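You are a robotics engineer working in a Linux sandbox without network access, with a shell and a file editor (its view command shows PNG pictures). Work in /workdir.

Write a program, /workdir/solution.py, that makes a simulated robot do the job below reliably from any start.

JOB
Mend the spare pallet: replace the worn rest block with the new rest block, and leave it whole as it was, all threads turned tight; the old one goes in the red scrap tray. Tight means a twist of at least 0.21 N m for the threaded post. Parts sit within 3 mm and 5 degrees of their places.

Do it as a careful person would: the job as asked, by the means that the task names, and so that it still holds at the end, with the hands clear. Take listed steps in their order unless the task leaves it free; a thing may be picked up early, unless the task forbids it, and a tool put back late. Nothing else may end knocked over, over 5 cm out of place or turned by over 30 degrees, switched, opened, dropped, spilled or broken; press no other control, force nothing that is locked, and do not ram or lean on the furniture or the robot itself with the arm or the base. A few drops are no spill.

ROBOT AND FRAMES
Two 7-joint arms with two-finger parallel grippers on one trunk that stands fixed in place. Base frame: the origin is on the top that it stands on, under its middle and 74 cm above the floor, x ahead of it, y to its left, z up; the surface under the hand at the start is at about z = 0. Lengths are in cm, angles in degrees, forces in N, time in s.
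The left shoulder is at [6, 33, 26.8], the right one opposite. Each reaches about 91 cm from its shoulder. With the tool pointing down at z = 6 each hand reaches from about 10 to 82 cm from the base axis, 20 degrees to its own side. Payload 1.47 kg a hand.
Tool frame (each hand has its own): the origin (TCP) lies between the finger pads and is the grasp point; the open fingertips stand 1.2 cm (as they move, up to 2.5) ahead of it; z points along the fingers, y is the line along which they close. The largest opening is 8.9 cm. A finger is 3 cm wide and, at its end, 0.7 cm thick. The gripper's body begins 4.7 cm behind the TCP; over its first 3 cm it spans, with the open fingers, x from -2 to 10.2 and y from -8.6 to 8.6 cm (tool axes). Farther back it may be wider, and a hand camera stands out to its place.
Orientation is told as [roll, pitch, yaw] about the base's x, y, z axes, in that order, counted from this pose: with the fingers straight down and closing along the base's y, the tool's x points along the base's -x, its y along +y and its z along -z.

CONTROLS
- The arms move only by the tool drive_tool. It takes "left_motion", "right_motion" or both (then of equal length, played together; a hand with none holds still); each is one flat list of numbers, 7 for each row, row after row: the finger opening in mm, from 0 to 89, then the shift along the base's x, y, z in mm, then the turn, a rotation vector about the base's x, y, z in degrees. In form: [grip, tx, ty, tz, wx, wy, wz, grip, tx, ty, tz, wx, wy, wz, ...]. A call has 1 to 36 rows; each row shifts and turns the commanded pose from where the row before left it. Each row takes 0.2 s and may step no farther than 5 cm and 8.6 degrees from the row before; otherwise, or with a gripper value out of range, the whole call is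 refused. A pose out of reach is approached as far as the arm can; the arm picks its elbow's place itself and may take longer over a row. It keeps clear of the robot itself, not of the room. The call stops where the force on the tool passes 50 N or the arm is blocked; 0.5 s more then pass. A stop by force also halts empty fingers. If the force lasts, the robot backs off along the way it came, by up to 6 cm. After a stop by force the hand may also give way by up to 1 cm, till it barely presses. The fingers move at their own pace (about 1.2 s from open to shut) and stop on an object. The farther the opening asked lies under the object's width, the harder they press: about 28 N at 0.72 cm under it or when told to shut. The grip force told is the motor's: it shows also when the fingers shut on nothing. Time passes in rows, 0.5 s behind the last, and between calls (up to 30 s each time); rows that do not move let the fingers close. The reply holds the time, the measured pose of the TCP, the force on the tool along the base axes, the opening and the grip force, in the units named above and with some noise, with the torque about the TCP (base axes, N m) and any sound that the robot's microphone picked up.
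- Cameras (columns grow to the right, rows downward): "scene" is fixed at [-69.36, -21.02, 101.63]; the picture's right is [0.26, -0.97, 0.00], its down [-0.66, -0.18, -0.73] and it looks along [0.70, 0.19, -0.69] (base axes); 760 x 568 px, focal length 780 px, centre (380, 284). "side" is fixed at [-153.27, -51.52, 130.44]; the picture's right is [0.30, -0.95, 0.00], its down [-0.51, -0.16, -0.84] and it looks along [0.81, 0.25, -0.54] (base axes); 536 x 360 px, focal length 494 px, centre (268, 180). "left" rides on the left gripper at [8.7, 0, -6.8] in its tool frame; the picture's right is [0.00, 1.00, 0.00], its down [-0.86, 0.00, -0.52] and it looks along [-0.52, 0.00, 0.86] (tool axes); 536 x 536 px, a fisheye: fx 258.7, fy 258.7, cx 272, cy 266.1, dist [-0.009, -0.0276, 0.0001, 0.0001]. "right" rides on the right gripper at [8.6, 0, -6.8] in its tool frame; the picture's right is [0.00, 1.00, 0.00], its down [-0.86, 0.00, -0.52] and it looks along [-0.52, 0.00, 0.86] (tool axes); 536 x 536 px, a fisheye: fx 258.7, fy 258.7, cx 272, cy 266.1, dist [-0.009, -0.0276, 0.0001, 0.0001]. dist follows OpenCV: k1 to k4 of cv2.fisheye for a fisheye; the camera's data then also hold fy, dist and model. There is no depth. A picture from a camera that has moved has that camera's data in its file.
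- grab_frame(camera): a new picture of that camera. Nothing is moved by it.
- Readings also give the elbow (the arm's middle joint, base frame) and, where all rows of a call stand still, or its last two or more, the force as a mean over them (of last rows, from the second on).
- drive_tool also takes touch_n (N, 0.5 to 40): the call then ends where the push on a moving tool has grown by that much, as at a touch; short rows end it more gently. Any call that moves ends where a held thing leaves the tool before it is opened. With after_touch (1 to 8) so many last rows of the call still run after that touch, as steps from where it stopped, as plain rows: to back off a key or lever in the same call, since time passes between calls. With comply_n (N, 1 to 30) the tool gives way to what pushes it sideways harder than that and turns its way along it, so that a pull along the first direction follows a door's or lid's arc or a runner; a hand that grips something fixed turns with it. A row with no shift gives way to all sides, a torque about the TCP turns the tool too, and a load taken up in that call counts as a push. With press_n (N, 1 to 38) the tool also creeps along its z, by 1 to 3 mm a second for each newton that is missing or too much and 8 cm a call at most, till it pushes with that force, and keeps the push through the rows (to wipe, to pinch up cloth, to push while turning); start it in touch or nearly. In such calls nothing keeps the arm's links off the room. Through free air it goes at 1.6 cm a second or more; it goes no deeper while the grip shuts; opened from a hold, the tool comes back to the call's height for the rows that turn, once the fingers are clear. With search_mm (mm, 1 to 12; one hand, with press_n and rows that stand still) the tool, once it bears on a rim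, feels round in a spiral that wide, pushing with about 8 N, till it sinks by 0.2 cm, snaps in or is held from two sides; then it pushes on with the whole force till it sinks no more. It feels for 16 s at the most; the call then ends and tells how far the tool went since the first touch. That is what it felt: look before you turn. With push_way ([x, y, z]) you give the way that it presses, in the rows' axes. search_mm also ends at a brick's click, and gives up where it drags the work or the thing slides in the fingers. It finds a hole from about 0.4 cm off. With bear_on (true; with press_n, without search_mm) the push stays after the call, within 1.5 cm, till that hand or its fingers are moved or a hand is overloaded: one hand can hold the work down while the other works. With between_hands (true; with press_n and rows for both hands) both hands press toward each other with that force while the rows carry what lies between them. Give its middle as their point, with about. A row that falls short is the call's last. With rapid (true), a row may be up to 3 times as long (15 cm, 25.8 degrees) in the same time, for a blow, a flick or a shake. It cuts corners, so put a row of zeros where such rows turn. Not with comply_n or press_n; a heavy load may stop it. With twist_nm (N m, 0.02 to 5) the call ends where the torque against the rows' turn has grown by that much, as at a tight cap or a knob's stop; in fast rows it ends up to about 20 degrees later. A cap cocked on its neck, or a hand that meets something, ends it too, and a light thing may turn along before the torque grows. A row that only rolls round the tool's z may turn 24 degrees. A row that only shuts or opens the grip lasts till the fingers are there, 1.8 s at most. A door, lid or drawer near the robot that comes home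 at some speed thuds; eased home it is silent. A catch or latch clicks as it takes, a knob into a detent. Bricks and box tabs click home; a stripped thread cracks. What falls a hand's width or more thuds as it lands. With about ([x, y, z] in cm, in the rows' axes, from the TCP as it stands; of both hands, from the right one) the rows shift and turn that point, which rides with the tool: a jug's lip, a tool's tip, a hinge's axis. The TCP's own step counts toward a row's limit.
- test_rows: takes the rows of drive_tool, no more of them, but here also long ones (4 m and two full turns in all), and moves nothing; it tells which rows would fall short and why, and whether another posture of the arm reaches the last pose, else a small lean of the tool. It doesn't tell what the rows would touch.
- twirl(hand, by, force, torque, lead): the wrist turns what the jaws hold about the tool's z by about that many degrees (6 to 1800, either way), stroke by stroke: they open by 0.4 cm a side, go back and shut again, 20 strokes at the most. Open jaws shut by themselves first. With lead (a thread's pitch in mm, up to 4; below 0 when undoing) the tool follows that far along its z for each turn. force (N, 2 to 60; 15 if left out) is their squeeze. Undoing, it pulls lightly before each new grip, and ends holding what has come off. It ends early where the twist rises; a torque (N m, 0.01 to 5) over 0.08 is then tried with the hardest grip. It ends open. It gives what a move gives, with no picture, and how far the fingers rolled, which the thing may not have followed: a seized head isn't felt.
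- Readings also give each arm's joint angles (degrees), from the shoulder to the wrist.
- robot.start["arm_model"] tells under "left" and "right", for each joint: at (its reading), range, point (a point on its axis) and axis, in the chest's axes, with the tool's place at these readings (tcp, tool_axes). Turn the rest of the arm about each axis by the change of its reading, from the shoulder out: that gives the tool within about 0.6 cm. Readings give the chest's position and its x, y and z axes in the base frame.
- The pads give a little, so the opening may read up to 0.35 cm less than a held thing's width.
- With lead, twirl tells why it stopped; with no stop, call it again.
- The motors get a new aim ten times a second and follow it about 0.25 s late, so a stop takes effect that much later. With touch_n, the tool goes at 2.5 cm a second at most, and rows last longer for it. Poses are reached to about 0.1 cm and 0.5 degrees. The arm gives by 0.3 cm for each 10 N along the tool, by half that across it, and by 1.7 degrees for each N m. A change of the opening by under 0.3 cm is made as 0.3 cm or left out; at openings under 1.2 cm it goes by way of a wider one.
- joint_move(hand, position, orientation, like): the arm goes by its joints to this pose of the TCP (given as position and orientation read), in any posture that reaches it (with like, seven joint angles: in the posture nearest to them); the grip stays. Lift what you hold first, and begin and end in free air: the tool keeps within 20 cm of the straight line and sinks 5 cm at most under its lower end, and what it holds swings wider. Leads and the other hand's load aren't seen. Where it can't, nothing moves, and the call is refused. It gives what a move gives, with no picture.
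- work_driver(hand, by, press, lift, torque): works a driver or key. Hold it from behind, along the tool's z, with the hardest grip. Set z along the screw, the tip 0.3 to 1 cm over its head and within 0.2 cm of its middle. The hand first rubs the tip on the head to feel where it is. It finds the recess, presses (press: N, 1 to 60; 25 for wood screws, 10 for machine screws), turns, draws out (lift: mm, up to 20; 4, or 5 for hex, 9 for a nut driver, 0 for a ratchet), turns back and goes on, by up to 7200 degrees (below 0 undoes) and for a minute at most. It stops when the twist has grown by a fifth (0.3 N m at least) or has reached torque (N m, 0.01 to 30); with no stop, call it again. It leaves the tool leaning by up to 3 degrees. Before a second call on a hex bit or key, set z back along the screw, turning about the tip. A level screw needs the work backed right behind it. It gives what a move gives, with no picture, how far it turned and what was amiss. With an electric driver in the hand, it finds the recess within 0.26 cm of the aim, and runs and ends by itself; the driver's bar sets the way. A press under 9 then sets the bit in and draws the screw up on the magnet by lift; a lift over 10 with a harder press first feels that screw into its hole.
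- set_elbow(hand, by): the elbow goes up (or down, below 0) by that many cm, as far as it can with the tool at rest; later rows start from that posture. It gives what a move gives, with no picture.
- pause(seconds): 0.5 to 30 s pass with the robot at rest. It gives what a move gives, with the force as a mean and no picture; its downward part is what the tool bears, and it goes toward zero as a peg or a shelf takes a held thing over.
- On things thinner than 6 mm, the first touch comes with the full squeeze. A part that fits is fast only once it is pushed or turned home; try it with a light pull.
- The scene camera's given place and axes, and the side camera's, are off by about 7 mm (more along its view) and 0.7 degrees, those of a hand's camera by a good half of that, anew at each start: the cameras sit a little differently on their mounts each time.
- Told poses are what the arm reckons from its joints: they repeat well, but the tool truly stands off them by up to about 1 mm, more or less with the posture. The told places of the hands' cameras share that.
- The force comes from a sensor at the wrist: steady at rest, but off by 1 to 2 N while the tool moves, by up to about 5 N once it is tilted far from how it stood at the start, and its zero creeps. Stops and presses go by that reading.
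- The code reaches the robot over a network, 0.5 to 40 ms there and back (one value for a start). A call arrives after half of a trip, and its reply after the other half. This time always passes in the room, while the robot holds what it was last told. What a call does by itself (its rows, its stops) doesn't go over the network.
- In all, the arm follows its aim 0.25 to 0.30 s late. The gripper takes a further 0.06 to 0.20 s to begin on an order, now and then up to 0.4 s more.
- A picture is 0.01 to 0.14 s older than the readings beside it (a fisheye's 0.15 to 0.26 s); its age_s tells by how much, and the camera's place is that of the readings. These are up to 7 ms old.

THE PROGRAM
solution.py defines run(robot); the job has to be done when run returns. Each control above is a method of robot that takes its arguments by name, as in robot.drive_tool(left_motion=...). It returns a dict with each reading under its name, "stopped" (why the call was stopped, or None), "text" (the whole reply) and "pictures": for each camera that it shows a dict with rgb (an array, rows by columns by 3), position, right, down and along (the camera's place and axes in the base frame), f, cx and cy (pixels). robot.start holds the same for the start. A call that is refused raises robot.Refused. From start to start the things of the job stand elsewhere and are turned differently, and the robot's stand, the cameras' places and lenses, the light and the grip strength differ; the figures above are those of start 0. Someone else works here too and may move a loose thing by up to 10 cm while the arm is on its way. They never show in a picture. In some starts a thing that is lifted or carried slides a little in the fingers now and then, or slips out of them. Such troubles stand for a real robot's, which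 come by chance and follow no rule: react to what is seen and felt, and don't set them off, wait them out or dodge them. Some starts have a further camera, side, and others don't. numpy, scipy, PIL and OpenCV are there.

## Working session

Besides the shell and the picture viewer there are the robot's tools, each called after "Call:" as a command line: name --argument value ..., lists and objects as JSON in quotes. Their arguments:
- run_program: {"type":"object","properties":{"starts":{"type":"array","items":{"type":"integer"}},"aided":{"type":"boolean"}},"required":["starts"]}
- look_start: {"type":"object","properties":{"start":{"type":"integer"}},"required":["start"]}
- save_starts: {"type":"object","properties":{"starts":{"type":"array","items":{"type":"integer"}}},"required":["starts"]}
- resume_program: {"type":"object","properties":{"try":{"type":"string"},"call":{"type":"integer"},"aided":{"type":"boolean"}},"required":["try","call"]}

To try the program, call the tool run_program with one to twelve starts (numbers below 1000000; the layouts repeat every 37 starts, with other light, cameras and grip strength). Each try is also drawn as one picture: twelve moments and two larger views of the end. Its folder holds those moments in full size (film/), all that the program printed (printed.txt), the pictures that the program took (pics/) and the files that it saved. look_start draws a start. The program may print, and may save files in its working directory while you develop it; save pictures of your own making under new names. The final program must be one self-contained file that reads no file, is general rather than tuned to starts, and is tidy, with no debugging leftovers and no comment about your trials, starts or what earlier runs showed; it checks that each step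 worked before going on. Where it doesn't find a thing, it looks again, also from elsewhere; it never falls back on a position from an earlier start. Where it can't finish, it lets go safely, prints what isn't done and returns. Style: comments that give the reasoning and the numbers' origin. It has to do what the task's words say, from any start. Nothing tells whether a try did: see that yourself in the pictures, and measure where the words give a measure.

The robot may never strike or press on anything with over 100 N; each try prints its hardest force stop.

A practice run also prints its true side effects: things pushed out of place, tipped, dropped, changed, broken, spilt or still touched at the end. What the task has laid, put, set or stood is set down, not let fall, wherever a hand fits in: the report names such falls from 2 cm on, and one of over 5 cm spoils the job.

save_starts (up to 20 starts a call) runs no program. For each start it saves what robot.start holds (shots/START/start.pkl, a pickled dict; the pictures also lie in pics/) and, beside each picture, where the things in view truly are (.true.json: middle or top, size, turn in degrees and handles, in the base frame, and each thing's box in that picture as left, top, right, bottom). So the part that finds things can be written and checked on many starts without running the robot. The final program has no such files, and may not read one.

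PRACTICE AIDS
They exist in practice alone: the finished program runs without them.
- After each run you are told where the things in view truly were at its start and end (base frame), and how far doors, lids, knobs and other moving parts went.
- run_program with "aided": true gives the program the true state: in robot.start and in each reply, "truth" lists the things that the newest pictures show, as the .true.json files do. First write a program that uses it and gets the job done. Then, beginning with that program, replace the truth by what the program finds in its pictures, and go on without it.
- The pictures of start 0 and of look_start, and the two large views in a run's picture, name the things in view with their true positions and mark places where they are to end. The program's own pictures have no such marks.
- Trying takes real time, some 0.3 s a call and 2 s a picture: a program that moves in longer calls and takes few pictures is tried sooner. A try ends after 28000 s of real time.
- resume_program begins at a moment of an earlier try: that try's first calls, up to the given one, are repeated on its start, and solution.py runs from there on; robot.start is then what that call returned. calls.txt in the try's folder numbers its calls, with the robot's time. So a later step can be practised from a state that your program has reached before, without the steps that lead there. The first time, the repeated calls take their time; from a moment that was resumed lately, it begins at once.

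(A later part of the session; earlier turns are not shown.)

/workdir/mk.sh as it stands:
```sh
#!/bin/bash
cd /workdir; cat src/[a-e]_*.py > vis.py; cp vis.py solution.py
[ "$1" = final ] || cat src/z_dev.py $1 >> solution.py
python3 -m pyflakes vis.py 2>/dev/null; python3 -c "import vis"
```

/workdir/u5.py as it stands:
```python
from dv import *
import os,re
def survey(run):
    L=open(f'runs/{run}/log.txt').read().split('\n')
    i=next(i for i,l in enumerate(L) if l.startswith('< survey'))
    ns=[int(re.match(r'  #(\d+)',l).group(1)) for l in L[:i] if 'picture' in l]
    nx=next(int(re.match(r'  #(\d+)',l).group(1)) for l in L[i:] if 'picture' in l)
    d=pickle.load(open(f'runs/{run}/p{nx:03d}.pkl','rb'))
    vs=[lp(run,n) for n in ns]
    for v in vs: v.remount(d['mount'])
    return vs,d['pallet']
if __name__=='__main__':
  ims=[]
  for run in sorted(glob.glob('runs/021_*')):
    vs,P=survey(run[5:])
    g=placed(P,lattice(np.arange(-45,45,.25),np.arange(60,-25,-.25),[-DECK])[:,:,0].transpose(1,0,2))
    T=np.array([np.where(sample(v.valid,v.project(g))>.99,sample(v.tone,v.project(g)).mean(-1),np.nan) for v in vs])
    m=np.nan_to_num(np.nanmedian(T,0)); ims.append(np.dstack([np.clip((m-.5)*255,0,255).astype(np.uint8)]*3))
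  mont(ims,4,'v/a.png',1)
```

```bash
cd /workdir && head -3 runs/054_start223/calls.txt | cut -c1-400; ls runs/054_start223/pics | grep png | tr '\n' ' '; echo; sed -n 225,290p runs/054_start223/calls.txt | cut -c1-220; cat src/z_dev.py; cat u21.py; cat u10.py
```

```text
1 1.0 s drive_tool
2 2.2 s drive_tool
3 3.6 s set_elbow
000_left.png 000_right.png 000_scene.png 000_side.png 013_left.png 016_left.png 021_left.png 025_left.png 030_left.png 037_left.png 041_left.png 042_left.png 099_left.png 105_left.png 114_left.png 117_left.png 118_left.png 169_left.png 174_left.png 180_left.png 184_left.png 190_left.png 195_left.png 201_left.png 205_left.png 211_left.png 217_left.png 225_left.png 228_left.png 237_left.png 240_left.png 245_left.png 253_left.png 263_left.png 267_left.png 271_left.png 279_left.png 290_left.png 294_left.png 298_left.png 306_left.png 316_left.png 320_left.png 325_left.png 332_left.png 342_left.png 346_left.png 350_left.png 357_left.png 367_left.png 371_left.png 375_left.png 383_left.png 392_left.png 396_left.png 400_left.png 408_left.png 418_left.png 422_left.png 427_left.png 434_left.png 437_left.png 
225 339.3 s test_rows
226 343.1 s drive_tool
227 343.1 s grab_frame
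228 343.2 s test_rows
229 346.6 s drive_tool
230 347.8 s set_elbow
231 347.8 s grab_frame
232 347.9 s test_rows
233 352.1 s drive_tool
234 353.4 s set_elbow
235 353.4 s grab_frame
236 357.0 s test_rows
237 357.1 s test_rows
238 357.9 s drive_tool
239 358.0 s test_rows
240 362.4 s drive_tool
241 363.6 s set_elbow
242 363.6 s grab_frame
243 364.4 s drive_tool
244 368.7 s drive_tool
245 369.5 s drive_tool
246 370.4 s drive_tool
247 371.3 s set_elbow
248 371.3 s test_rows
249 371.4 s test_rows
250 375.6 s drive_tool
251 377.1 s set_elbow
252 377.1 s grab_frame
253 377.2 s test_rows
254 380.6 s drive_tool
255 382.1 s set_elbow
256 382.1 s grab_frame
257 382.2 s test_rows
258 386.4 s drive_tool
259 387.6 s set_elbow
260 387.6 s grab_frame
261 390.7 s test_rows
262 390.8 s test_rows
263 391.6 s drive_tool
264 391.6 s test_rows
265 396.0 s drive_tool
266 397.2 s set_elbow
267 397.2 s grab_frame
268 398.1 s drive_tool
269 402.1 s drive_tool
270 402.9 s drive_tool
271 403.8 s drive_tool
272 404.7 s set_elbow
273 404.7 s test_rows
274 404.8 s test_rows
275 409.0 s drive_tool
276 410.5 s set_elbow
277 410.6 s grab_frame
278 410.7 s test_rows
279 414.1 s drive_tool
280 415.4 s set_elbow
281 415.4 s grab_frame
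282 415.6 s test_rows
283 419.7 s drive_tool
284 421.0 s set_elbow
285 421.0 s grab_frame
286 424.6 s test_rows
287 424.7 s test_rows
288 425.5 s drive_tool
289 425.6 s test_rows
290 429.9 s drive_tool


# ---- practice logging
import pickle, time, traceback
_log = open("log.txt", "w")
np.set_printoptions(suppress=True, linewidth=250, precision=2)
def LOG(*a): print(*a, file=_log, flush=True)
class _Proxy:
    def __init__(s, r): s.r = r; s.start = r.start; s.Refused = r.Refused; s.n = 0; s.job = None; s.truth = []
    def __getattr__(s, name):
        def call(**k):
            r = getattr(s.r, name)(**k); s.n += 1
            if r.get('truth'): s.truth = r['truth']
            if name == 'drive_tool':
                h = 'left' if 'left_motion' in k else 'right'
                LOG(f"  #{s.n} t{r['t']} n{len(k[h+'_motion'])//7}", *[f"{a}={b}" for a, b in k.items() if 'motion' not in a], r[h+'_position'], r[h+'_orientation'], 'F', r.get(h+'_mean force', r[h+'_force']), 'T', r[h+'_wrist_torque'][2], 'w', r[h+'_gripper_width'], r[h+'_gripper_force'], 'q', [round(q) for q in r[h+'_joint angles']], 'e', [round(q) for q in r[h+'_elbow']], ('STOP ' + r['stopped'][11:90]) if r['stopped'] else '', *[l for l in r['text'].split('\n') if l.startswith(('heard', 'the '))])
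            elif name == 'grab_frame':
                LOG(f"  #{s.n} picture")
                p = dict(r['pictures'][k['camera']]); p['rgb'] = cv2.imencode('.png', p['rgb'])[1]
                pickle.dump(dict(p=p, tool=s.job.arm.pose, w=s.job.arm.read('gripper_width'), mount=s.job.mount.copy(), truth=r.get('truth'), pallet=s.job.pallet, parts=[(q.name, q.pose, q.in_hand) for q in s.job.parts]), open(f'p{s.n:03d}.pkl', 'wb'))
            elif name in ('set_elbow', 'joint_move'):
                h = k['hand']; LOG(f"  #{s.n} {'ELBOW' if name == 'set_elbow' else 'JOINT'} t{r['t']}", r[h+'_position'], r[h+'_orientation'], 'q', [round(q) for q in r[h+'_joint angles']], 'e', r[h+'_elbow'], r['stopped'], r['text'][:100].replace('\n', ' '))
            else: LOG(f"  #{s.n} {name}", r['text'][:230])
            return r
        return call
def _truth(s): return ' '.join(f"{t['name'][:4]}{t['centre']}y{t['yaw']}t{t['tilt']}" for t in s.truth if 'centre' in t and any(k in t['name'] for k in ('block','threaded','keeper')))
def _fmt(v):
    if isinstance(v, Part): return f"<{v.name} {_fmt(v.pose)}{' LOST' if v.lost else ''}{' hand ' + _fmt(v.in_hand) if v.in_hand is not None else ''}>"
    if isinstance(v, Grip): return f"<grip w{v.width:.1f} {v.tool[:3,3]} lean{180-tilt(v.tool):.0f} c{v.cost:.1f}>"
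    if isinstance(v, np.ndarray) and v.shape == (4, 4): return f"{v[:3,3]}y{bearing(v[:3,0]):.1f}t{tilt(v):.1f}"
    if isinstance(v, (list, tuple)): return '(' + ' '.join(_fmt(x) for x in v[:5]) + ')'
    if isinstance(v, View): return 'view'
    if isinstance(v, (float, np.floating)): return f'{v:.2f}'
    return '' if callable(v) or isinstance(v, Shape) else str(v)
def _wrap(owner, name, before=True):
    f = getattr(owner, name) if owner else globals()[name]
    def g(*a, **k):
        args = a[1:] if owner else a
        if before: LOG('>', name, *map(_fmt, args))
        t = time.process_time()
        try: r = f(*a, **k)
        except (Trouble, GiveUp) as e: LOG('!!', name, e); raise
        if name == 'recover': LOG('TRUTH', _fmt(args[0].middle), _truth(a[0].robot))
        if name == 'inspect': LOG('INSPECT', *[_fmt(q) for q in a[0].parts])
        LOG('<', name, *[_fmt(x) for x in args if isinstance(x, Part)], '=', _fmt(r), ('pallet ' + _fmt(a[0].pallet)) if name in ('check_pallet', 'survey') else '', f'cpu{time.process_time()-t:.1f}' if time.process_time() - t > 1 else '')
        return r
    if owner: setattr(owner, name, g)
    else: globals()[name] = g
for _n in 'attempt survey drag recover find_bore take fit_on set_down release let_go unscrew run_in tighten creep'.split(): _wrap(Job, _n)
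for _n in 'choose confirm sight_load check_pallet discover inspect'.split(): _wrap(Job, _n, False)
for _n in ('search', 'fit_pallet'): _wrap(None, _n, False)
_ti = Trouble.__init__
def _ti2(self, *a): LOG('TROUBLE', *a); _ti(self, *a)
Trouble.__init__ = _ti2
_init = Job.__init__
def _init2(self, robot): _init(self, robot); robot.job = self
Job.__init__ = _init2
_run = run
def run(robot):
    p = _Proxy(robot)
    try: _run(p)
    except Exception: LOG(traceback.format_exc()); raise
    finally:
        j = p.job
        if getattr(j, 'bare', None) is not None: pickle.dump(dict(bare=j.bare, other=j.other, mount=j.mount), open('room.pkl', 'wb'))

_follow = Arm.follow
def _f2(self, *a):
    _follow(self, *a); LOG('drift', (self.pose - self.aim)[:3, 3], turn_between(self.aim, self.pose))
Arm.follow = _f2
from u9 import *
import sys
def state(run,n):
    j=setup(run); v=lp(run,n); j.pallet=v.pallet
    for q,(nm,p,h) in zip(j.parts,v.parts): q.pose=p; q.in_hand=h
    d=pickle.load(open(f'runs/{run}/room.pkl','rb')); j.bare,j.other=d['bare'],d['other']
    j.reserved=j.spots(j.keeper)[0][0][:3,3]
    return j
if __name__=='__main__':
    j=state(sys.argv[1],int(sys.argv[2])); q=j.parts[int(sys.argv[3])]; print(q.name,F(q.pose))
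    room=j.room(q)
    for way in itertools.product((90,270),(0,12,-12,24,-24),(0,4.5,-4.5,6,-6)):
        g=Grip(q.shape,*way); ok=g.keep_off(room,q.pose); T=q.pose@g.tool
        P=placed(T,hand_points(g.opening)); r=Room.at(room.padded[0],P)-P[:,2]; i=r.argmax()
        print(way,ok,round(g.cost,1),round(j.awkward(room,T,g.opening)),hand_points(g.opening)[i],P[i],round(r[i],2),round(j.arm.polar(T)[3]))
from dv import *
import sys
ims=[]
for a in sys.argv[1:]:
    run,n=a.split(':')
    if n=='f': ims.append(cv2.resize(cv2.imread(sorted(glob.glob(f'runs/{run}/film/11_*'))[0])[...,::-1],(600,536))); continue
    if n.startswith('-'): n=sorted(glob.glob(f'runs/{run}/p[0-9]*.pkl'))[int(n)][-7:-4]
    v=lp(run,int(n)); its=[]
    for nm,p,h in v.parts:
        sh=POST if nm=='post' else KEEPER if 'keeper' in nm else TRAY if 'tray' in nm else BLOCK
        its.append((sh,p if h is None else v.tool@h))
    ims.append(draw(v,its,1))
mont(ims,3,'v/a.png',1)
```

```bash
cd /workdir && cat src/b_vis.py
```

```text
# ---------------------------------------------------------------- seeing

def ramp(value, zero, one):
    return np.clip((value - zero) / (one - zero), 0, 1)


def sample(image, pixels):
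    """Interpolated values of an image at pixel positions; 0 outside it."""
    flat = np.clip(pixels.reshape(-1, 2), -9, 9999).astype(np.float32)
    count = len(flat)
    grid = np.resize(flat, (count // 1024 + 1, 1024, 2))   # remap limits each side's length
    values = cv2.remap(image, grid, None, cv2.INTER_LINEAR)
    return values.reshape(-1, *image.shape[2:])[:count].reshape(pixels.shape[:-1] + image.shape[2:])


class View:
    """A picture, its camera, and for each colour how well each pixel shows it."""

    def __init__(self, picture, mount=np.zeros(6), tool=None, opening=None):
        self.focal = np.array([picture["f"], picture.get("fy", picture["f"])])
        self.centre = np.array([picture["cx"], picture["cy"]])
        self.dist = picture.get("dist")
        axes = np.array([picture["right"], picture["down"], picture["along"]]).T
        self.told = frame(picture["position"], Rotation.from_matrix(axes).as_matrix())
        self.remount(mount)
        self.screens = []         # (pose, size) boxes that may hide what is looked for
        rgb = picture["rgb"].astype(np.float32)
        self.valid = np.ones(rgb.shape[:2], np.float32)
        if tool is not None:
            self.hide_hand(tool, opening)
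        # Most of any picture is grey table or wall: dividing by that grey takes
        # out brightness and colour cast.
        pixels = rgb[self.valid > 0][::7]
        grey = np.median(pixels[(pixels.min(1) > 0.72 * pixels.max(1)) & (pixels.min(1) > 50)], 0)
        self.light = (rgb / grey) ** 2.2          # blur is even-handed only in linear light
        self.tone = cv2.GaussianBlur(rgb / grey, (0, 0), 0.7)
        red, green, blue = np.moveaxis(self.tone, 2, 0)
        self.shows = {
            "blue": ramp((blue - np.maximum(red, green)) / (blue + 0.2), 0.2, 0.35),
            "red": ramp((red - np.maximum(green, blue)) / (red + 0.2), 0.2, 0.35),
            "black": ramp(self.tone.max(2), 0.6, 0.4),
            # In glare, red and green both run into their limit.
            "brass": ramp((green - blue) / (red + 0.2), 0.08, 0.16)
            * np.maximum(ramp(red - green, 0, 0.06), ramp(rgb[..., 0], 235, 248)),
        }

    def remount(self, mount):
        self.pose = self.told @ nudge(mount)
        self.eye = self.pose[:3, 3]

    def project(self, points):
        seen = (points - self.eye) @ self.pose[:3, :3]
        if self.dist is None:
            return self.centre + self.focal * seen[..., :2] / np.maximum(seen[..., 2:], 1e-3)
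        angle = np.minimum(np.arctan2(norm(seen[..., :2]), seen[..., 2]), 1.5)
        radius = angle * np.polyval([*self.dist[::-1], 1], angle ** 2)
        return self.centre + self.focal * unit(seen[..., :2]) * radius[..., None]

    def hide_hand(self, tool, opening):
        """Rule out the fisheye's black rim, the gripper's body and its fingers."""
        height, width = self.valid.shape
        rows, columns = np.mgrid[:height, :width]
        self.valid[np.hypot(columns - width / 2, rows - height / 2) > width / 2 - 6] = 0
        self.valid[int(self.project(placed(tool, [3.3, 0, -4.7]))[1]):] = 0
        inner, tip = opening / 2 - 0.1, fingertip(opening) + 0.15
        pad = lattice((-1.7, 1.7), (inner, inner + 1.3), (tip, -3.0))
        links = lattice((-2.2, 2.2), (inner, inner + 3.2), (-2.0, -4.7))
        for side, piece in itertools.product((1, -1), (pad, links)):
            self.hide(placed(tool, piece.reshape(-1, 3) * [1, side, 1]))

    def hide(self, points):
        """Rule out the part of the picture that the points span."""
        cv2.fillConvexPoly(self.valid, cv2.convexHull(self.project(points).astype(np.int32)), 0)


def fingertip(opening):
    """How far the tips stand ahead of the TCP. They swing on links 5.7 cm long:
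    1.2 cm when wide open, 2.5 cm when nearly shut."""
    return np.sqrt(5.7 ** 2 - (opening / 2 - 0.75) ** 2) - 3.14


def agreement(views, colour, points):
    """For each point, the share of views that show the colour there. Half a view
    is added against it, so that one view alone counts for less than several."""
    votes = count = 0
    for view in views:
        pixels = view.project(points)
        valid = sample(view.valid, pixels)
        votes, count = votes + valid * sample(view.shows[colour], pixels), count + valid
    return votes / (count + 0.5)


def outline(shape, pose, view):
    """Points of the shape (in its own frame) that make its outline in the view,
    their pixels, and the outward normals in the picture."""
    eye = placed(inverse(pose), view.eye)
    ahead = unit(unit(shape.vertices - eye).mean(0))
    plane = np.linalg.svd(ahead[None])[2][1:]

    def flat(points):        # a pinhole picture, in which edges stay straight
        return (points - eye) @ plane.T / np.maximum((points - eye) @ ahead, 0.1)[:, None]

    hulls = [piece[cv2.convexHull(flat(piece).astype(np.float32), returnPoints=False).ravel()]
             for piece in shape.pieces]
    points, beside = [], []
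    for hull in hulls:
        edges = np.roll(hull, -1, 0) - hull
        along = np.r_[0, np.cumsum(norm(edges))]
        marks = np.linspace(0, along[-1], 70, endpoint=False) + 0.1
        index = np.minimum(np.searchsorted(along, marks) - 1, len(hull) - 1)
        on_edge = hull[index] + unit(edges[index]) * (marks - along[index])[:, None]
        outward = unit(np.cross(edges[index], on_edge - eye))
        outward *= np.sign(np.sum(outward * (on_edge - hull.mean(0)), 1))[:, None]
        bare = np.ones(len(marks), bool)
        for other in hulls:
            if other is not hull:
                ring = flat(other).astype(np.float32)
                bare &= [cv2.pointPolygonTest(ring, tuple(map(float, spot)), False) < 0
                         for spot in flat(on_edge + 0.15 * outward)]
        points.append(on_edge[bare])
        beside.append(np.stack([unit(edges[index]), outward], 1)[bare])
    points, beside = np.vstack(points), np.vstack(beside)
    pixels = view.project(placed(pose, points))
    along, outward = np.moveaxis(view.project(placed(pose, points[:, None] + 0.01 * beside)), 1, 0) - pixels
    normals = unit(along[:, ::-1] * [1, -1])
    normals *= np.sign(np.sum(normals * outward, 1))[:, None]
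    keep = sample(view.valid, pixels[:, None] + normals[:, None] * [[-3], [3]]).min(1) > 0.9
    for screen in view.screens:
        keep &= ~crosses(*screen, view.eye, placed(pose, points))
    return points[keep], pixels[keep], normals[keep]


def match(shape, pose, views, band=2.5, shifts=np.zeros(3)):
    """0 to 1: the share of the outline with the colour just inside and not just
    outside. With an array of small shifts of the pose, one share for each."""
    steps = []
    for view in views:
        points, _, normals = outline(shape, pose, view)
        pixels = view.project(placed(pose, points) + shifts[..., None, :])
        beside = np.stack([pixels - band * normals, pixels + band * normals])
        step = np.subtract(*sample(view.shows[shape.colour], beside))
        if shape.colour == "black":       # glare greys it and shadow darkens the table, but a contrast stays
            inside, outside = sample(view.tone, beside).max(-1)
            step = np.maximum(step, ramp(outside / (inside + 0.05), 1.3, 1.8) * ramp(inside, 0.9, 0.7))
        steps.append(step)
    steps = np.concatenate(steps, -1)
    return steps.sum(-1) / max(steps.shape[-1], 30)


def edges_near(shape, pose, view, window):
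    """Pair outline points with the colour's edges within the window (cm)."""
    points, pixels, normals = outline(shape, pose, view)
    reach = int(window * view.focal[0] / norm(placed(pose, shape.middle) - view.eye)) + 2
    offsets = np.arange(-reach - 3, reach + 4)
    line = pixels[:, None] + normals[:, None] * offsets[:, None]
    shown = sample(view.shows[shape.colour], line)
    step = ndimage.correlate1d(shown, np.array([1, 1, 1, 0, -1, -1, -1]) / 3, mode="nearest")
    step *= ndimage.minimum_filter1d(sample(view.valid, line), 5)
    best = np.argmax(step * (1 - 0.4 * np.abs(offsets) / reach), 1)
    good = step[np.arange(len(best)), best] > 0.5
    points, normals, pixels = points[good], normals[good], line[np.arange(len(best)), best][good]
    # To a fraction of a pixel: the light across the edge is a blend of the light
    # on its two sides, and the inner share adds up to the edge's place.
    offsets = np.arange(-2.75, 3, 0.5)
    for _ in range(2):
        light = sample(view.light, pixels[:, None] + normals[:, None] * offsets[:, None])
        inner, outer = light[:, :2].mean(1, keepdims=True), light[:, -2:].mean(1, keepdims=True)
        share = np.sum((light - outer) * (inner - outer), 2) / (norm(inner - outer) ** 2 + 1e-6)
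        pixels = pixels + normals * np.clip(share.sum(1) * 0.5 - 3, -1.5, 1.5)[:, None]
    return points, pixels, normals


# What a fit may change, of the three shifts and the three turns.
FLAT, STANDING, LOOSE = [0, 1, 5], [0, 1, 2, 5], [0, 1, 2, 3, 4, 5]


def fit(shape, pose, views, free, window=0.8):
    """Move the pose until the shape's outline lies on the edges in all views."""
    first = pose
    for reach in (window, window, window / 2, window / 4, 0.1, 0.1):
        pairs = [(view, *edges_near(shape, pose, view, reach)) for view in views]

        def moved(change):
            six = np.zeros(6)
            six[free] = change
            return shifted(spun(pose, turn(six[3:], 1), placed(pose, shape.middle)), six[:3])

        def misses(change):       # the last term holds still what the views leave open
            trial = moved(change)
            return np.concatenate(
                [np.sum((view.project(placed(trial, points)) - pixels) * normals, 1)
                 for view, points, pixels, normals in pairs]
                + [change * np.array([1, 1, 1, 0.1, 0.1, 0.1])[free]])

        pose = moved(least_squares(misses, np.zeros(len(free)), loss="cauchy",
                                   f_scale=0.3 + 3 * reach, max_nfev=8).x)
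    if shape is POST:             # nothing shows how it is turned about its axis
        pose = pose @ level([0, 0, 0], bearing(first[:3, 0] @ pose[:3, :3]))
    return pose


def lying_ways(shape):
    """The turns in which the shape can come to rest, upright first."""
    if shape is POST:
        ways = [(np.eye(3), [0]), (turn(Y, 90), range(0, 180, 10))]
    elif shape is BLOCK:          # on a side it rests on flange and top, 10 degrees past level
        ways = [(np.eye(3), range(0, 180, 15))]
        ways += [(turn(axis, 100), range(0, 360, 20)) for axis in (X, Y)]
        ways += [(turn(X, 180), range(0, 180, 20))]
    else:
        ways = [(np.eye(3), range(0, 180, 10))]
    return [turn(UP, yaw) @ way for way, yaws in ways for yaw in yaws]


def resting(shape, axes):
    """The pose in which the shape, so turned, lies on the table over the origin."""
    return frame(-UP * ((shape.vertices - shape.middle) @ axes[2]).min(), axes) @ frame(-shape.middle)


def search(shape, views, centre, reach, taken, likely=()):
    """The best fitting pose of the shape within reach of a point, or None.

    Where all views show the shape's colour, there may be something of that
    colour. Each such clump is tried with the shape in each way it can lie, and so
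    are the likely poses. Taken are (pose, size) boxes that hold something else."""
    step = 0.8
    grid = square(centre, reach, step, np.arange(0.5, shape.size[2] + 5, step))
    filled = agreement(views, shape.colour, grid) > 0.68
    for pose, size in taken:
        filled &= box_distance(pose, size, grid) > 0.5
    labels, count = ndimage.label(filled)
    sizes = np.bincount(labels.ravel(), minlength=count + 1)[1:]
    found = [fit(shape, pose, views, free, 1.6) for pose in likely for free in (FLAT, LOOSE)]
    for label in np.argsort(-sizes)[:4]:
        if sizes[label] * step ** 3 < 0.1 * shape.size.prod():
            break
        # Glare and dark neighbours put a clump's middle up to 2.5 cm off.
        middle, tries = grid[labels == label + 1].mean(0), []
        for axes in lying_ways(shape):
            pose = shifted(resting(shape, axes), middle * [1, 1, 0])
            rest = placed(pose, shape.middle)[2]
            shifts = square((0, 0), 2.4, step, [*RESTS, max(middle[2] - rest, DECK / 2)]).reshape(-1, 3)
            scores = match(shape, pose, views, 4, shifts)
            tries.append((scores.max(), shifted(pose, shifts[np.argmax(scores)])))
        tries.sort(key=lambda pair: -pair[0])
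        found += [fit(shape, pose, views, LOOSE, 1.2) for _, pose in tries[:3]]
    # An outline tells little of a small tilt, so each find is also tried level.
    for pose in [pose for pose in found if tilt(pose) < 25]:
        rest = RESTS[np.argmin(np.abs(RESTS - pose[2, 3]))]
        pose = level([*pose[:2, 3], rest], bearing(pose[:3, 0]))
        found += [fit(shape, pose, views, free) for free in (FLAT, STANDING)]
    # A tilt has to fit clearly better than a level pose to be believed.
    found = [(match(shape, pose, views) - 0.01 * min(tilt(pose), 5), pose) for pose in found
             if all(box_distance(*box, placed(pose, shape.middle)) > 0.3 for box in taken)
             and placed(pose, shape.vertices)[:, 2].min() > -1]
    score, pose = max(found, key=lambda pair: pair[0], default=(0, None))
    return pose if score > 0.52 else None


def box_distance(pose, size, points):
    """Distance of points from a box that stands on the pose's origin."""
    beyond = np.abs(placed(inverse(pose), points) - UP * size[2] / 2) - np.asarray(size) / 2
    return norm(np.maximum(beyond, 0)) + np.minimum(beyond.max(-1), 0)


def crosses(pose, size, eye, points):
    """Whether the lines of sight to the points pass through such a box."""
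    start, ends = (placed(inverse(pose), each) - UP * size[2] / 2 for each in (eye, points))
    shares = (np.multiply.outer([-0.5, 0.5], size)[:, None] - start) / (ends - start + 1e-9)
    enter, leave = shares.min(0).max(1), shares.max(0).min(1)
    return (enter < np.minimum(leave, 1)) & (leave > 0)


def guess_seat(views):
    """The point midway between two blue uprights 12 cm apart, or None."""
    grid = lattice(np.arange(0, 70, 0.75), np.arange(-65, 65, 0.75), np.linspace(6, 17.5, 6))
    # The views are not calibrated yet, which blurs a post by about 1 cm.
    blue = ndimage.maximum_filter(agreement(views, "blue", grid).mean(2), 2)
    spots = grid[:, :, 0][blue > 0.2] * [1, 1, 0]
    blue = blue[blue > 0.2]
    best = np.argsort(-blue)[:400]
    spots, blue = spots[best], blue[best]
    paired = np.abs(norm(spots[:, None] - spots) - 12) < 1
    if not paired.any():
        return None
    first, second = np.unravel_index(np.argmax(paired * np.outer(blue, blue)), paired.shape)
    return (spots[first] + spots[second]) / 2


def hole_map(view, grid, step):
    """How well each point of a level grid looks like the middle of a corner hole."""
    pixels = view.project(grid)
    image = sample(view.tone, pixels).mean(-1)
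    half = int(round(0.8 / step))
    disc = np.hypot(*np.mgrid[-half:half + 1, -half:half + 1]) * step > HOLE_RADIUS
    template = cv2.GaussianBlur(disc.astype(np.float32), (0, 0), 0.07 / step)
    score = np.pad(cv2.matchTemplate(image, template, cv2.TM_CCOEFF_NORMED), half)
    dark = image < 0.6 * ndimage.maximum_filter(image, 2 * half)
    return np.nan_to_num(score) * dark * sample(view.valid, pixels)


def holes_near(pallet, view, reach):
    """(hole, pixel) for each corner hole that shows about where the pose says."""
    found = []
    angles = np.radians(np.arange(0, 360, 15))
    spokes = np.c_[np.cos(angles), np.sin(angles), 0 * angles]
    radii = np.arange(0.11, 0.9, 0.02)
    for hole, expected in zip(HOLES, placed(pallet, HOLES)):
        grid = square(expected, reach + 0.8, 0.05, [DECK])[:, :, 0]
        score = hole_map(view, grid, 0.05)
        if score.max() < 0.75:
            continue
        middle = grid[np.unravel_index(np.argmax(score), score.shape)]
        for _ in range(2):        # the dark length of each spoke gives the rim
            light = sample(view.tone, view.project(middle + spokes[:, None] * radii[:, None])).mean(-1)
            dark, bright = light[:, :4].mean(), light[:, -4:].mean(1, keepdims=True)
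            rim = 0.1 + 0.02 * (1 - np.clip((light - dark) / np.maximum(bright - dark, 0.01), 0, 1)).sum(1)
            middle = middle + 2 * (rim[:, None] * spokes).mean(0)
        if rim.std() < 0.05 and abs(rim.mean() - HOLE_RADIUS) < 0.12:
            found.append((hole, view.project(middle)))
    return found


def hole_pattern(view, centre, yaw):
    """(score, pose) of the best fit of the pallet's holes to those in one view."""
    step = 0.1
    grid = square(centre, 34, step, [DECK])[:, :, 0]
    score = hole_map(view, grid, step).astype(np.float32)
    peaks = (score == ndimage.maximum_filter(score, 15)) & (score > 0.7)
    spots = grid[peaks][np.argsort(-score[peaks])[:30]]
    # A camera that is a degree off on its mount distorts the pattern by about 0.5 cm.
    score = ndimage.maximum_filter(score, 15)
    found = []
    for first, second in itertools.combinations(spots, 2):
        for one, other in itertools.permutations(HOLES, 2):
            if abs(norm(second - first) - norm(other - one)) < 1.2:
                pose = (level((first + second) / 2, bearing(second - first) - bearing(other - one))
                        @ frame(-(one + other) / 2))
                shown = sample(score, (placed(pose, HOLES) - grid[0, 0])[:, 1::-1] / step)
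                side = -norm(pose[:2, 3] - centre[:2]) / 30 if yaw is None else pose[:3, 0] @ heading(yaw)
                if (shown > 0.7).sum() >= 3:
                    found.append((shown.sum() + 0.3 * side, pose))
    return max(found, key=lambda pair: pair[0], default=(0, None))


def search_pallet(views, centre, yaw=None):
    """The pallet's pose from the pattern of its holes, or None. The pattern is
    alike after half a turn: the seat is the side nearer to the given yaw or,
    without one, to the centre."""
    found = sorted((hole_pattern(view, centre, yaw) for view in views), key=lambda pair: -pair[0])
    best = found[0][1]
    if best is None:
        return None
    alike = [pose[:3, 3] for _, pose in found if pose is not None and gap(pose, best) < 5]
    return frame(np.mean(alike, 0), best[:3, :3])


def fit_pallet(pallet, views, mount=None):
    """The pallet's pose by its holes, or None if too few of them bear it out.
    A given mount (the camera's error on the hand) is fitted along, in place."""
    reach = 0.8 if mount is None else 3.0     # an unknown mount can shift a view by 2 cm
    seen = [(view, hole, pixel) for view in views for hole, pixel in holes_near(pallet, view, reach)]
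    if len({tuple(hole) for _, hole, _ in seen}) < 2:
        return None

    def moved(change):
        return pallet @ level([change[0], change[1], 0], change[2])

    def misses(change):
        if mount is not None:
            for view in views:
                view.remount(change[3:])
        pose = moved(change)
        # The mount is off by about 0.4 cm and 0.4 degrees, a hole by 0.2 pixels.
        return np.concatenate([view.project(placed(pose, hole)) - pixel for view, hole, pixel in seen]
                              + [change[3:] * 0.2 / 0.4])

    result = least_squares(misses, np.zeros(3) if mount is None else np.r_[0, 0, 0, mount],
                           loss="soft_l1", f_scale=0.3)
    if np.median(np.abs(misses(result.x)[:2 * len(seen)])) > 1.0:
        return None
    if mount is not None:
        mount[:] = result.x[3:]
    return moved(result.x)
```

```bash
cd /workdir && cat mont.py dv.py u9.py; python3 - <<'E'
import cv2,numpy as np
ims=[cv2.imread(f'runs/054_start223/pics/{n}_left.png') for n in ('237','240','245','253','263','267')]
cv2.imwrite('v/a.png',np.vstack([np.hstack(ims[:3]),np.hstack(ims[3:])]))
ims=[cv2.imread(f'runs/054_start221/pics/{n}_left.png') for n in ('179','183','187','201','205','211')]
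cv2.imwrite('v/b.png',np.vstack([np.hstack(ims[:3]),np.hstack(ims[3:])]))
E
ls runs/054_start221/pics | grep png | tr '\n' ' '; grep -n grab runs/054_start221/calls.txt | cut -d: -f2 | cut -d' ' -f1 | tr '\n' ' '; echo;  grep -n grab runs/054_start223/calls.txt | cut -d: -f2 | cut -d' ' -f1 | tr '\n' ' '
```

```text
import sys,pickle,numpy as np,cv2
def mont(ims,cols,out,scale=1):
    h=max(i.shape[0] for i in ims);w=max(i.shape[1] for i in ims)
    rows=(len(ims)+cols-1)//cols
    M=np.zeros((rows*h,cols*w,3),np.uint8)
    for k,i in enumerate(ims):
        r,c=divmod(k,cols);M[r*h:r*h+i.shape[0],c*w:c*w+i.shape[1]]=i
    if scale!=1:M=cv2.resize(M,None,fx=scale,fy=scale,interpolation=cv2.INTER_AREA if scale<1 else cv2.INTER_CUBIC)
    cv2.imwrite(out,M[...,::-1])
if __name__=='__main__':
    cam=sys.argv[1];out=sys.argv[2];cols=int(sys.argv[3])
    ims=[]
    for i in sys.argv[4:]:
        s=pickle.load(open(f'shots/{i}/start.pkl','rb'))
        im=s['pictures'][cam]['rgb'].copy()
        cv2.putText(im,i,(5,25),0,0.9,(255,255,0),2);ims.append(im)
    mont(ims,cols,out)
from vis import *
import pickle,glob,time
from mont import mont
np.set_printoptions(suppress=True,linewidth=200,precision=2)
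def toolpose(r,h): return frame(r[h+'_position'],Rotation.from_euler('xyz',r[h+'_orientation'],degrees=True).as_matrix()@np.diag([-1,1,-1.]))
def ld(f,mount=np.zeros(6)):
    r=pickle.load(open(f,'rb'));(h,p),=r['pictures'].items()
    v=View(p,mount,toolpose(r['reading'],h),r['reading'][h+'_gripper_width']) if h in('left','right') else View(p)
    v.rgb=p['rgb'];v.truth={t['name']:t for t in r.get('truth',[])};v.all=r.get('truth',[]);v.tool=toolpose(r['reading'],h) if h in('left','right') else None
    return v
def draw(v,items,s=1):
    im=cv2.resize(v.rgb,None,fx=s,fy=s,interpolation=cv2.INTER_CUBIC).copy()
    e=cv2.morphologyEx(cv2.resize(v.valid,None,fx=s,fy=s,interpolation=cv2.INTER_NEAREST),cv2.MORPH_GRADIENT,np.ones((2,2)));im[e>0]=(255,0,255)
    for sh,T in items:
        if T is None: continue
        for p in outline(sh,T,v)[1]: cv2.circle(im,tuple(int(round(x)) for x in (p+.5)*s-.5),1,(0,255,0),-1)
    return im
def lp(run,n):
    d=pickle.load(open(f'runs/{run}/p{n:03d}.pkl','rb'));p=d['p'];p['rgb']=cv2.imdecode(p['rgb'],1)
    v=View(p,d['mount'],d['tool'],d['w']);v.rgb=p['rgb'];v.tool=d['tool'];v.all=d['truth'] or [];v.truth={t['name']:t for t in v.all};v.pallet=d['pallet'];v.parts=d['parts'];return v
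def F(T): return None if T is None else f"{T[:3,3]}y{bearing(T[:3,0]):.1f}t{tilt(T):.1f}"
from u5 import *
from u7 import job
class R:
    def __init__(s,side,tool):
        e=Rotation.from_matrix(tool[:3,:3]@DOWN).as_euler('xyz',degrees=True)
        s.start={f'{h}_{k}':v for h in('left','right') for k,v in dict(position=tool[:3,3] if h==side else [29,33 if h=='left' else -33,36],orientation=e,gripper_width=8.9).items()}
    def test_rows(s,**k): return {'text':'ok'}
def setup(run):
    vs,P=survey(run); ns=sorted(glob.glob(f'runs/{run}/p[0-9]*.pkl')); v=lp(run,int(ns[len(vs)][-7:-4])); j=job(v)
    side='left' if P[1,3]>0 else 'right'; r=R(side,vs[-1].tool); j.arm=Arm(r,side); j.idle=Arm(r,'left' if side=='right' else 'right')
    j.posts=j.parts[:2]; j.keeper,j.worn,j.tray,j.new=j.parts[2:]
    j.bare,j.leaflet=bare_table(vs,P),find_leaflet(vs,P)
    known = ndimage.distance_transform_edt(Room(j.boxes()).heights == 0) * Room.STEP
    j.other = 3.0 * ~j.bare * (known > 1.5)
    return j
if __name__=='__main__':
  ims=[];seen=set()
  for run in sorted(glob.glob('runs/02[01]_*')+glob.glob('runs/01[6-9]_*'))[::-1]:
    s=int(run.split('start')[1])
    if s in seen: continue
    try: j=setup(run[5:])
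    except Exception as e: continue
    seen.add(s); out=f'{s}'
    j.reserved=j.spots(j.keeper)[0][0][:3,3]
    for q in j.posts+[j.keeper]:
        sp=j.spots(q); g,goal=j.choose(q,sp); q.pose=goal; out+=f" {(inverse(j.pallet)@goal)[:2,3].round()} c{sp[0][1]:.0f} l{180-tilt(g.tool):.0f} z{g.tool[2,3]:.2f} t{j.room(q).tightness(placed(goal@g.tool,hand_points(g.opening)))}"
    j.worn.pose=j.tray.pose@frame(UP*.4)
    g,goal=j.choose(j.new,[(j.pallet,0)]); out+=f" new l{180-tilt(g.tool):.0f} z{g.tool[2,3]:.2f} w{g.width:.1f} t{j.room(j.new).tightness(placed(j.new.pose@g.tool,hand_points(g.opening)))} tw{j.arm.polar(j.new.pose@g.tool)[3]:.0f}"
    print(out)
    H=j.room().heights; im=np.dstack([np.clip(H*25,0,255),np.clip(H*9,0,255),j.bare*90]).astype(np.uint8)[::-1,::-1]; ims.append(im.copy()); cv2.putText(ims[-1],str(s),(3,20),0,.7,(255,255,255),2)
  mont(ims,5,'v/a.png',1)
000_left.png 000_right.png 000_scene.png 000_side.png 012_left.png 016_left.png 020_left.png 024_left.png 028_left.png 036_left.png 040_left.png 041_left.png 095_left.png 101_left.png 109_left.png 112_left.png 113_left.png 171_left.png 175_left.png 179_left.png 183_left.png 187_left.png 201_left.png 205_left.png 211_left.png 214_left.png 218_left.png 221_left.png 225_left.png 240_left.png 243_left.png 249_left.png 252_left.png 256_left.png 259_left.png 263_left.png 277_left.png 280_left.png 287_left.png 290_left.png 293_left.png 296_left.png 301_left.png 315_left.png 318_left.png 324_left.png 327_left.png 330_left.png 334_left.png 338_left.png 352_left.png 355_left.png 361_left.png 364_left.png 367_left.png 371_left.png 375_left.png 389_left.png 392_left.png 398_left.png 401_left.png 404_left.png 407_left.png 412_left.png 425_left.png 428_left.png 435_left.png 438_left.png 441_left.png 444_left.png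 448_left.png 462_left.png 465_left.png 11 14 17 21 24 31 34 35 76 81 88 91 92 142 145 149 152 156 169 172 178 181 184 187 191 204 207 213 216 219 222 226 239 242 248 251 254 257 261 274 277 283 286 289 292 296 309 312 318 321 324 327 331 344 347 353 356 359 362 366 379 382 388 391 394 397 401 414 417 
11 14 18 22 26 32 35 36 80 85 93 96 97 140 145 151 154 159 164 170 173 179 184 192 195 203 206 210 218 227 231 235 242 252 256 260 267 277 281 285 292 301 305 309 316 325 329 333 340 349 353 357 364 374 378 382 389 392 
```

View /workdir/v/a.png

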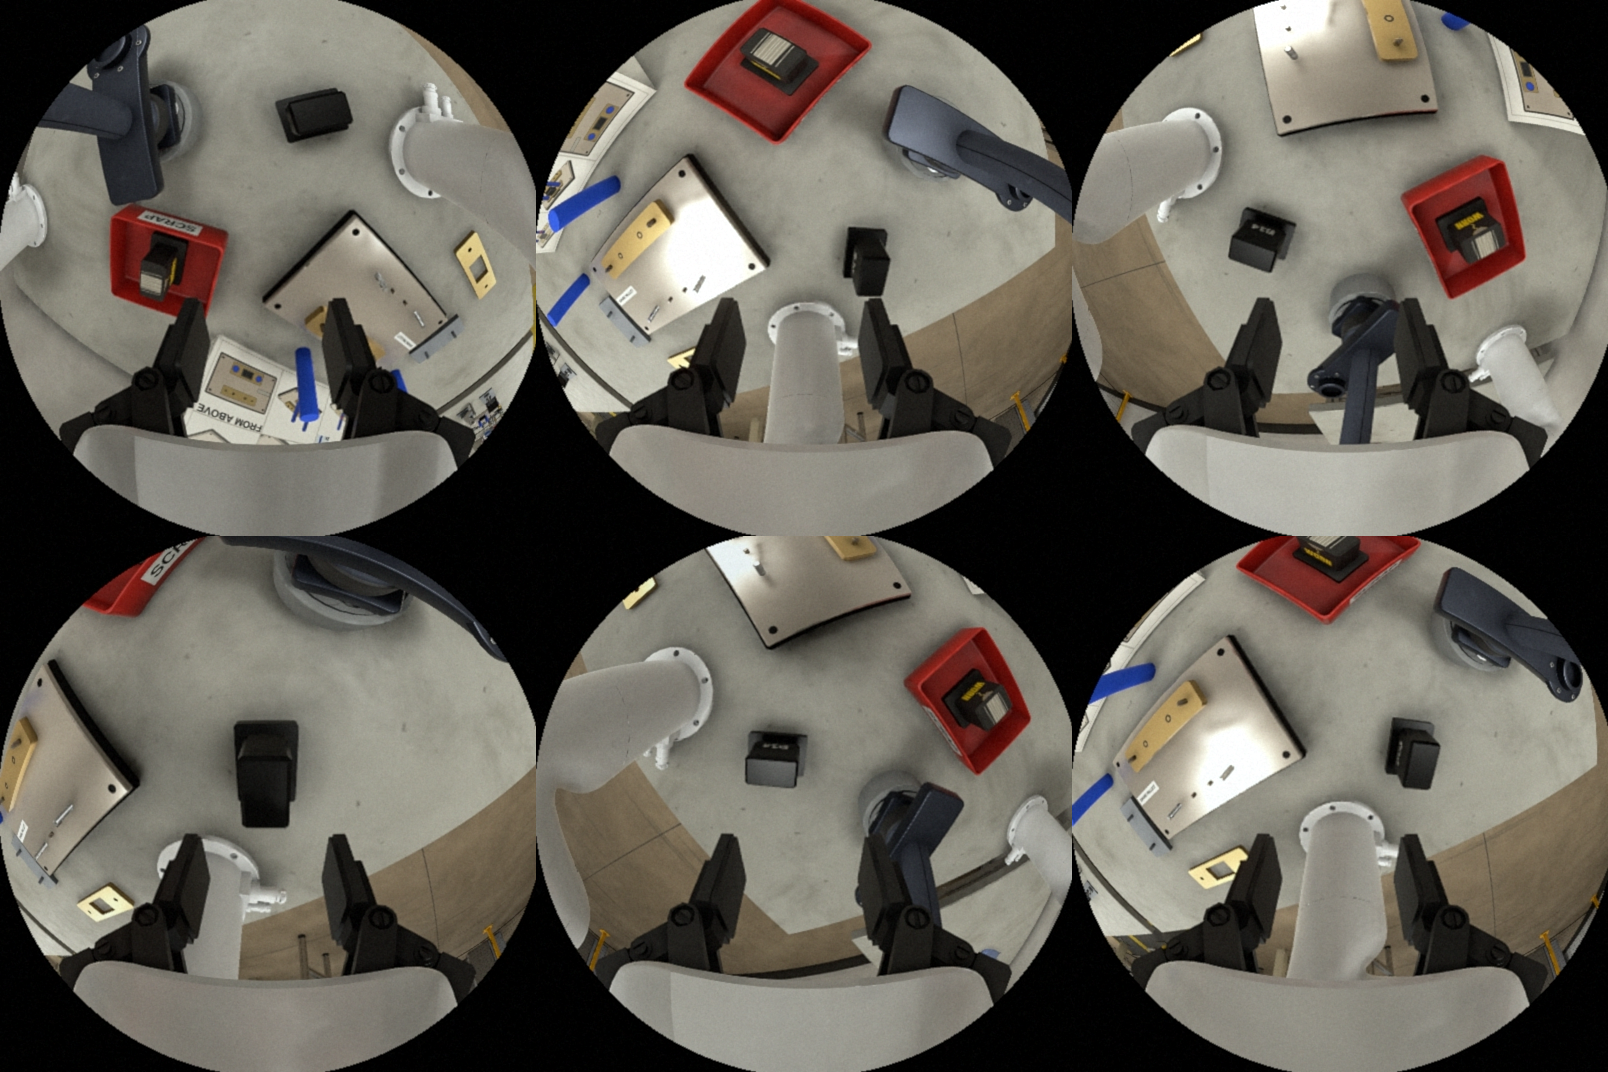

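```bash
cd /workdir && ./mk.sh && cat lg.sh sm.sh
```

```text
#!/bin/bash
# compact log: ./lg.sh dir [from] [to]
f=runs/$1/log.txt
awk -v a=${2:-0} -v b=${3:-99999} '/^  #/{n=substr($1,2)+0} n>=a && n<=b' $f | grep -v 'test_rows' | sed -e 's/ q \[.*\] / /; s/ q \[[^]]*\]//; s/, / /g; s/  */ /g' | cut -c1-${W:-200}
#!/bin/bash
# summary of drops and troubles
for d in runs/$1*; do echo "== $d"; grep -E '^(DROP|TROUBLE|< recover|TRUTH|> drag|Traceback|[A-Za-z]*Error)|left the tool' $d/log.txt | python3 -c "
import sys,re,numpy as np
for l in sys.stdin:
    l=re.sub(r' +',' ',l.strip()).replace(', ',' ')
    if l.startswith('TRUTH'):
        m=np.array(re.search(r'\[(.*?)\]',l).group(1).split(),float)
        T=re.findall(r'(\w+) ?\[([^\]]*)\](y\S+)',l[l.index(']')+1:])
        if T:
            t=min(T,key=lambda t:np.linalg.norm(np.array(t[1].split(),float)-m)); print('   truth',t[0],t[2],'err',np.round(m-np.array(t[1].split(),float),1))
    elif 'left the tool' in l: print(' NATURAL',l[:60])
    else: print(' '+l[:90].replace('= None',''))
" | uniq -c | sed 's/^ *1 //' | head -${N:-40}; done
```

Call:
run_program --starts '[223,221,216]' --aided true

```text
start 223: the program ran to its end; ended at 680 s after 449 calls; force stops 0; side effects: none; picture: runs/055_start223/film.png
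truly, at the start (base frame, cm): new rest block middle [10.3, 16.8, 3.3], turned 101.0 degrees; keeper plate middle [27.0, 29.6, 4.1], turned -135.0 degrees; threaded post middle [31.3, 33.8, 11.5], turned -135.0 degrees; threaded post middle [22.8, 25.3, 11.5], turned -135.0 degrees; worn rest block middle [27.0, 29.6, 5.7], turned -135.0 degrees; red scrap tray top [18.4, -3.4, 0.4], turned -115.0 degrees; post stand middle [42.4, 43.8, 1.5], turned -138.0 degrees; spare pallet middle [30.7, 25.8, 3.0], turned -135.0 degrees
truly, at the end (base frame, cm): new rest block middle [27.0, 29.6, 5.7], turned -135.0 degrees; keeper plate middle [27.1, 29.6, 4.1], turned -135.0 degrees; threaded post middle [31.2, 33.8, 11.4], turned -123.0 degrees; threaded post middle [22.8, 25.3, 11.4], turned -163.0 degrees; worn rest block middle [18.3, -3.5, 3.7], turned 156.0 degrees; red scrap tray top [18.4, -3.4, 0.4], turned -115.0 degrees; spare pallet middle [30.7, 25.8, 3.0], turned -135.0 degrees; post stand middle [42.4, 43.8, 1.5], turned -138.0 degrees; leaflet middle [55.1, 9.2, 13.3], turned -134.0 degrees; scrap tray middle [18.4, -3.4, 2.5], turned -115.0 degrees
The pallet is mended.

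start 221: the program ran to its end; ended at 767 s after 513 calls; force stops 0; side effects: none; picture: runs/055_start221/film.png
truly, at the start (base frame, cm): new rest block middle [11.0, 8.9, 3.3], turned -113.0 degrees; keeper plate middle [27.0, 22.5, 4.1], turned -135.0 degrees; threaded post middle [31.3, 26.7, 11.5], turned -135.0 degrees; threaded post middle [22.8, 18.2, 11.5], turned -135.0 degrees; worn rest block middle [27.0, 22.5, 5.7], turned -135.0 degrees; red scrap tray top [13.7, -9.7, 0.4], turned -142.0 degrees; post stand middle [49.0, 29.4, 1.5], turned -139.0 degrees
truly, at the end (base frame, cm): new rest block middle [27.0, 22.5, 5.7], turned -135.0 degrees; keeper plate middle [27.1, 22.5, 4.1], turned -135.0 degrees; threaded post middle [31.3, 26.7, 11.4], turned -136.0 degrees; threaded post middle [22.8, 18.3, 11.4], turned -179.0 degrees; worn rest block middle [13.9, -9.7, 3.7], turned 128.0 degrees; red scrap tray top [13.7, -9.7, 0.4], turned -142.0 degrees; spare pallet middle [30.7, 18.8, 3.0], turned -135.0 degrees; post stand middle [49.0, 29.4, 1.5], turned -139.0 degrees; leaflet middle [56.8, 0.1, 13.3], turned -146.0 degrees; scrap tray middle [13.7, -9.7, 2.5], turned -142.0 degrees
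Trouble to put the keeper plate back: it slipped out of the fingers.
Trouble to put the keeper plate back: the hand could not get round it.
Trouble to put the keeper plate back: the hand could not get round it.
The pallet is mended.

start 216: the program ran to its end; ended at 745 s after 494 calls; force stops 0; side effects: none; picture: runs/055_start216/film.png
truly, at the start (base frame, cm): new rest block middle [9.8, 9.7, 3.3], turned 164.0 degrees; keeper plate middle [23.5, 26.0, 4.1], turned -135.0 degrees; threaded post middle [27.7, 30.3, 11.5], turned -135.0 degrees; threaded post middle [19.2, 21.8, 11.5], turned -135.0 degrees; worn rest block middle [23.5, 26.0, 5.7], turned -135.0 degrees; red scrap tray top [15.7, -6.4, 0.4], turned -148.0 degrees; post stand middle [32.7, 49.0, 1.5], turned -126.0 degrees; spare pallet middle [27.2, 22.3, 3.0], turned -135.0 degrees
truly, at the end (base frame, cm): new rest block middle [23.5, 26.0, 5.7], turned -135.0 degrees; keeper plate middle [23.5, 26.0, 4.1], turned -135.0 degrees; threaded post middle [27.7, 30.3, 11.4], turned -129.0 degrees; threaded post middle [19.2, 21.8, 11.4], turned 179.0 degrees; worn rest block middle [15.7, -6.2, 3.7], turned 152.0 degrees; red scrap tray top [15.7, -6.4, 0.4], turned -148.0 degrees; spare pallet middle [27.2, 22.3, 3.0], turned -135.0 degrees; post stand middle [32.7, 49.0, 1.5], turned -126.0 degrees; leaflet middle [57.2, 9.3, 13.3], turned -144.0 degrees; scrap tray middle [15.7, -6.4, 2.5], turned -148.0 degrees
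Trouble to screw post 2 on: the arm fell short.
The pallet is mended.
```

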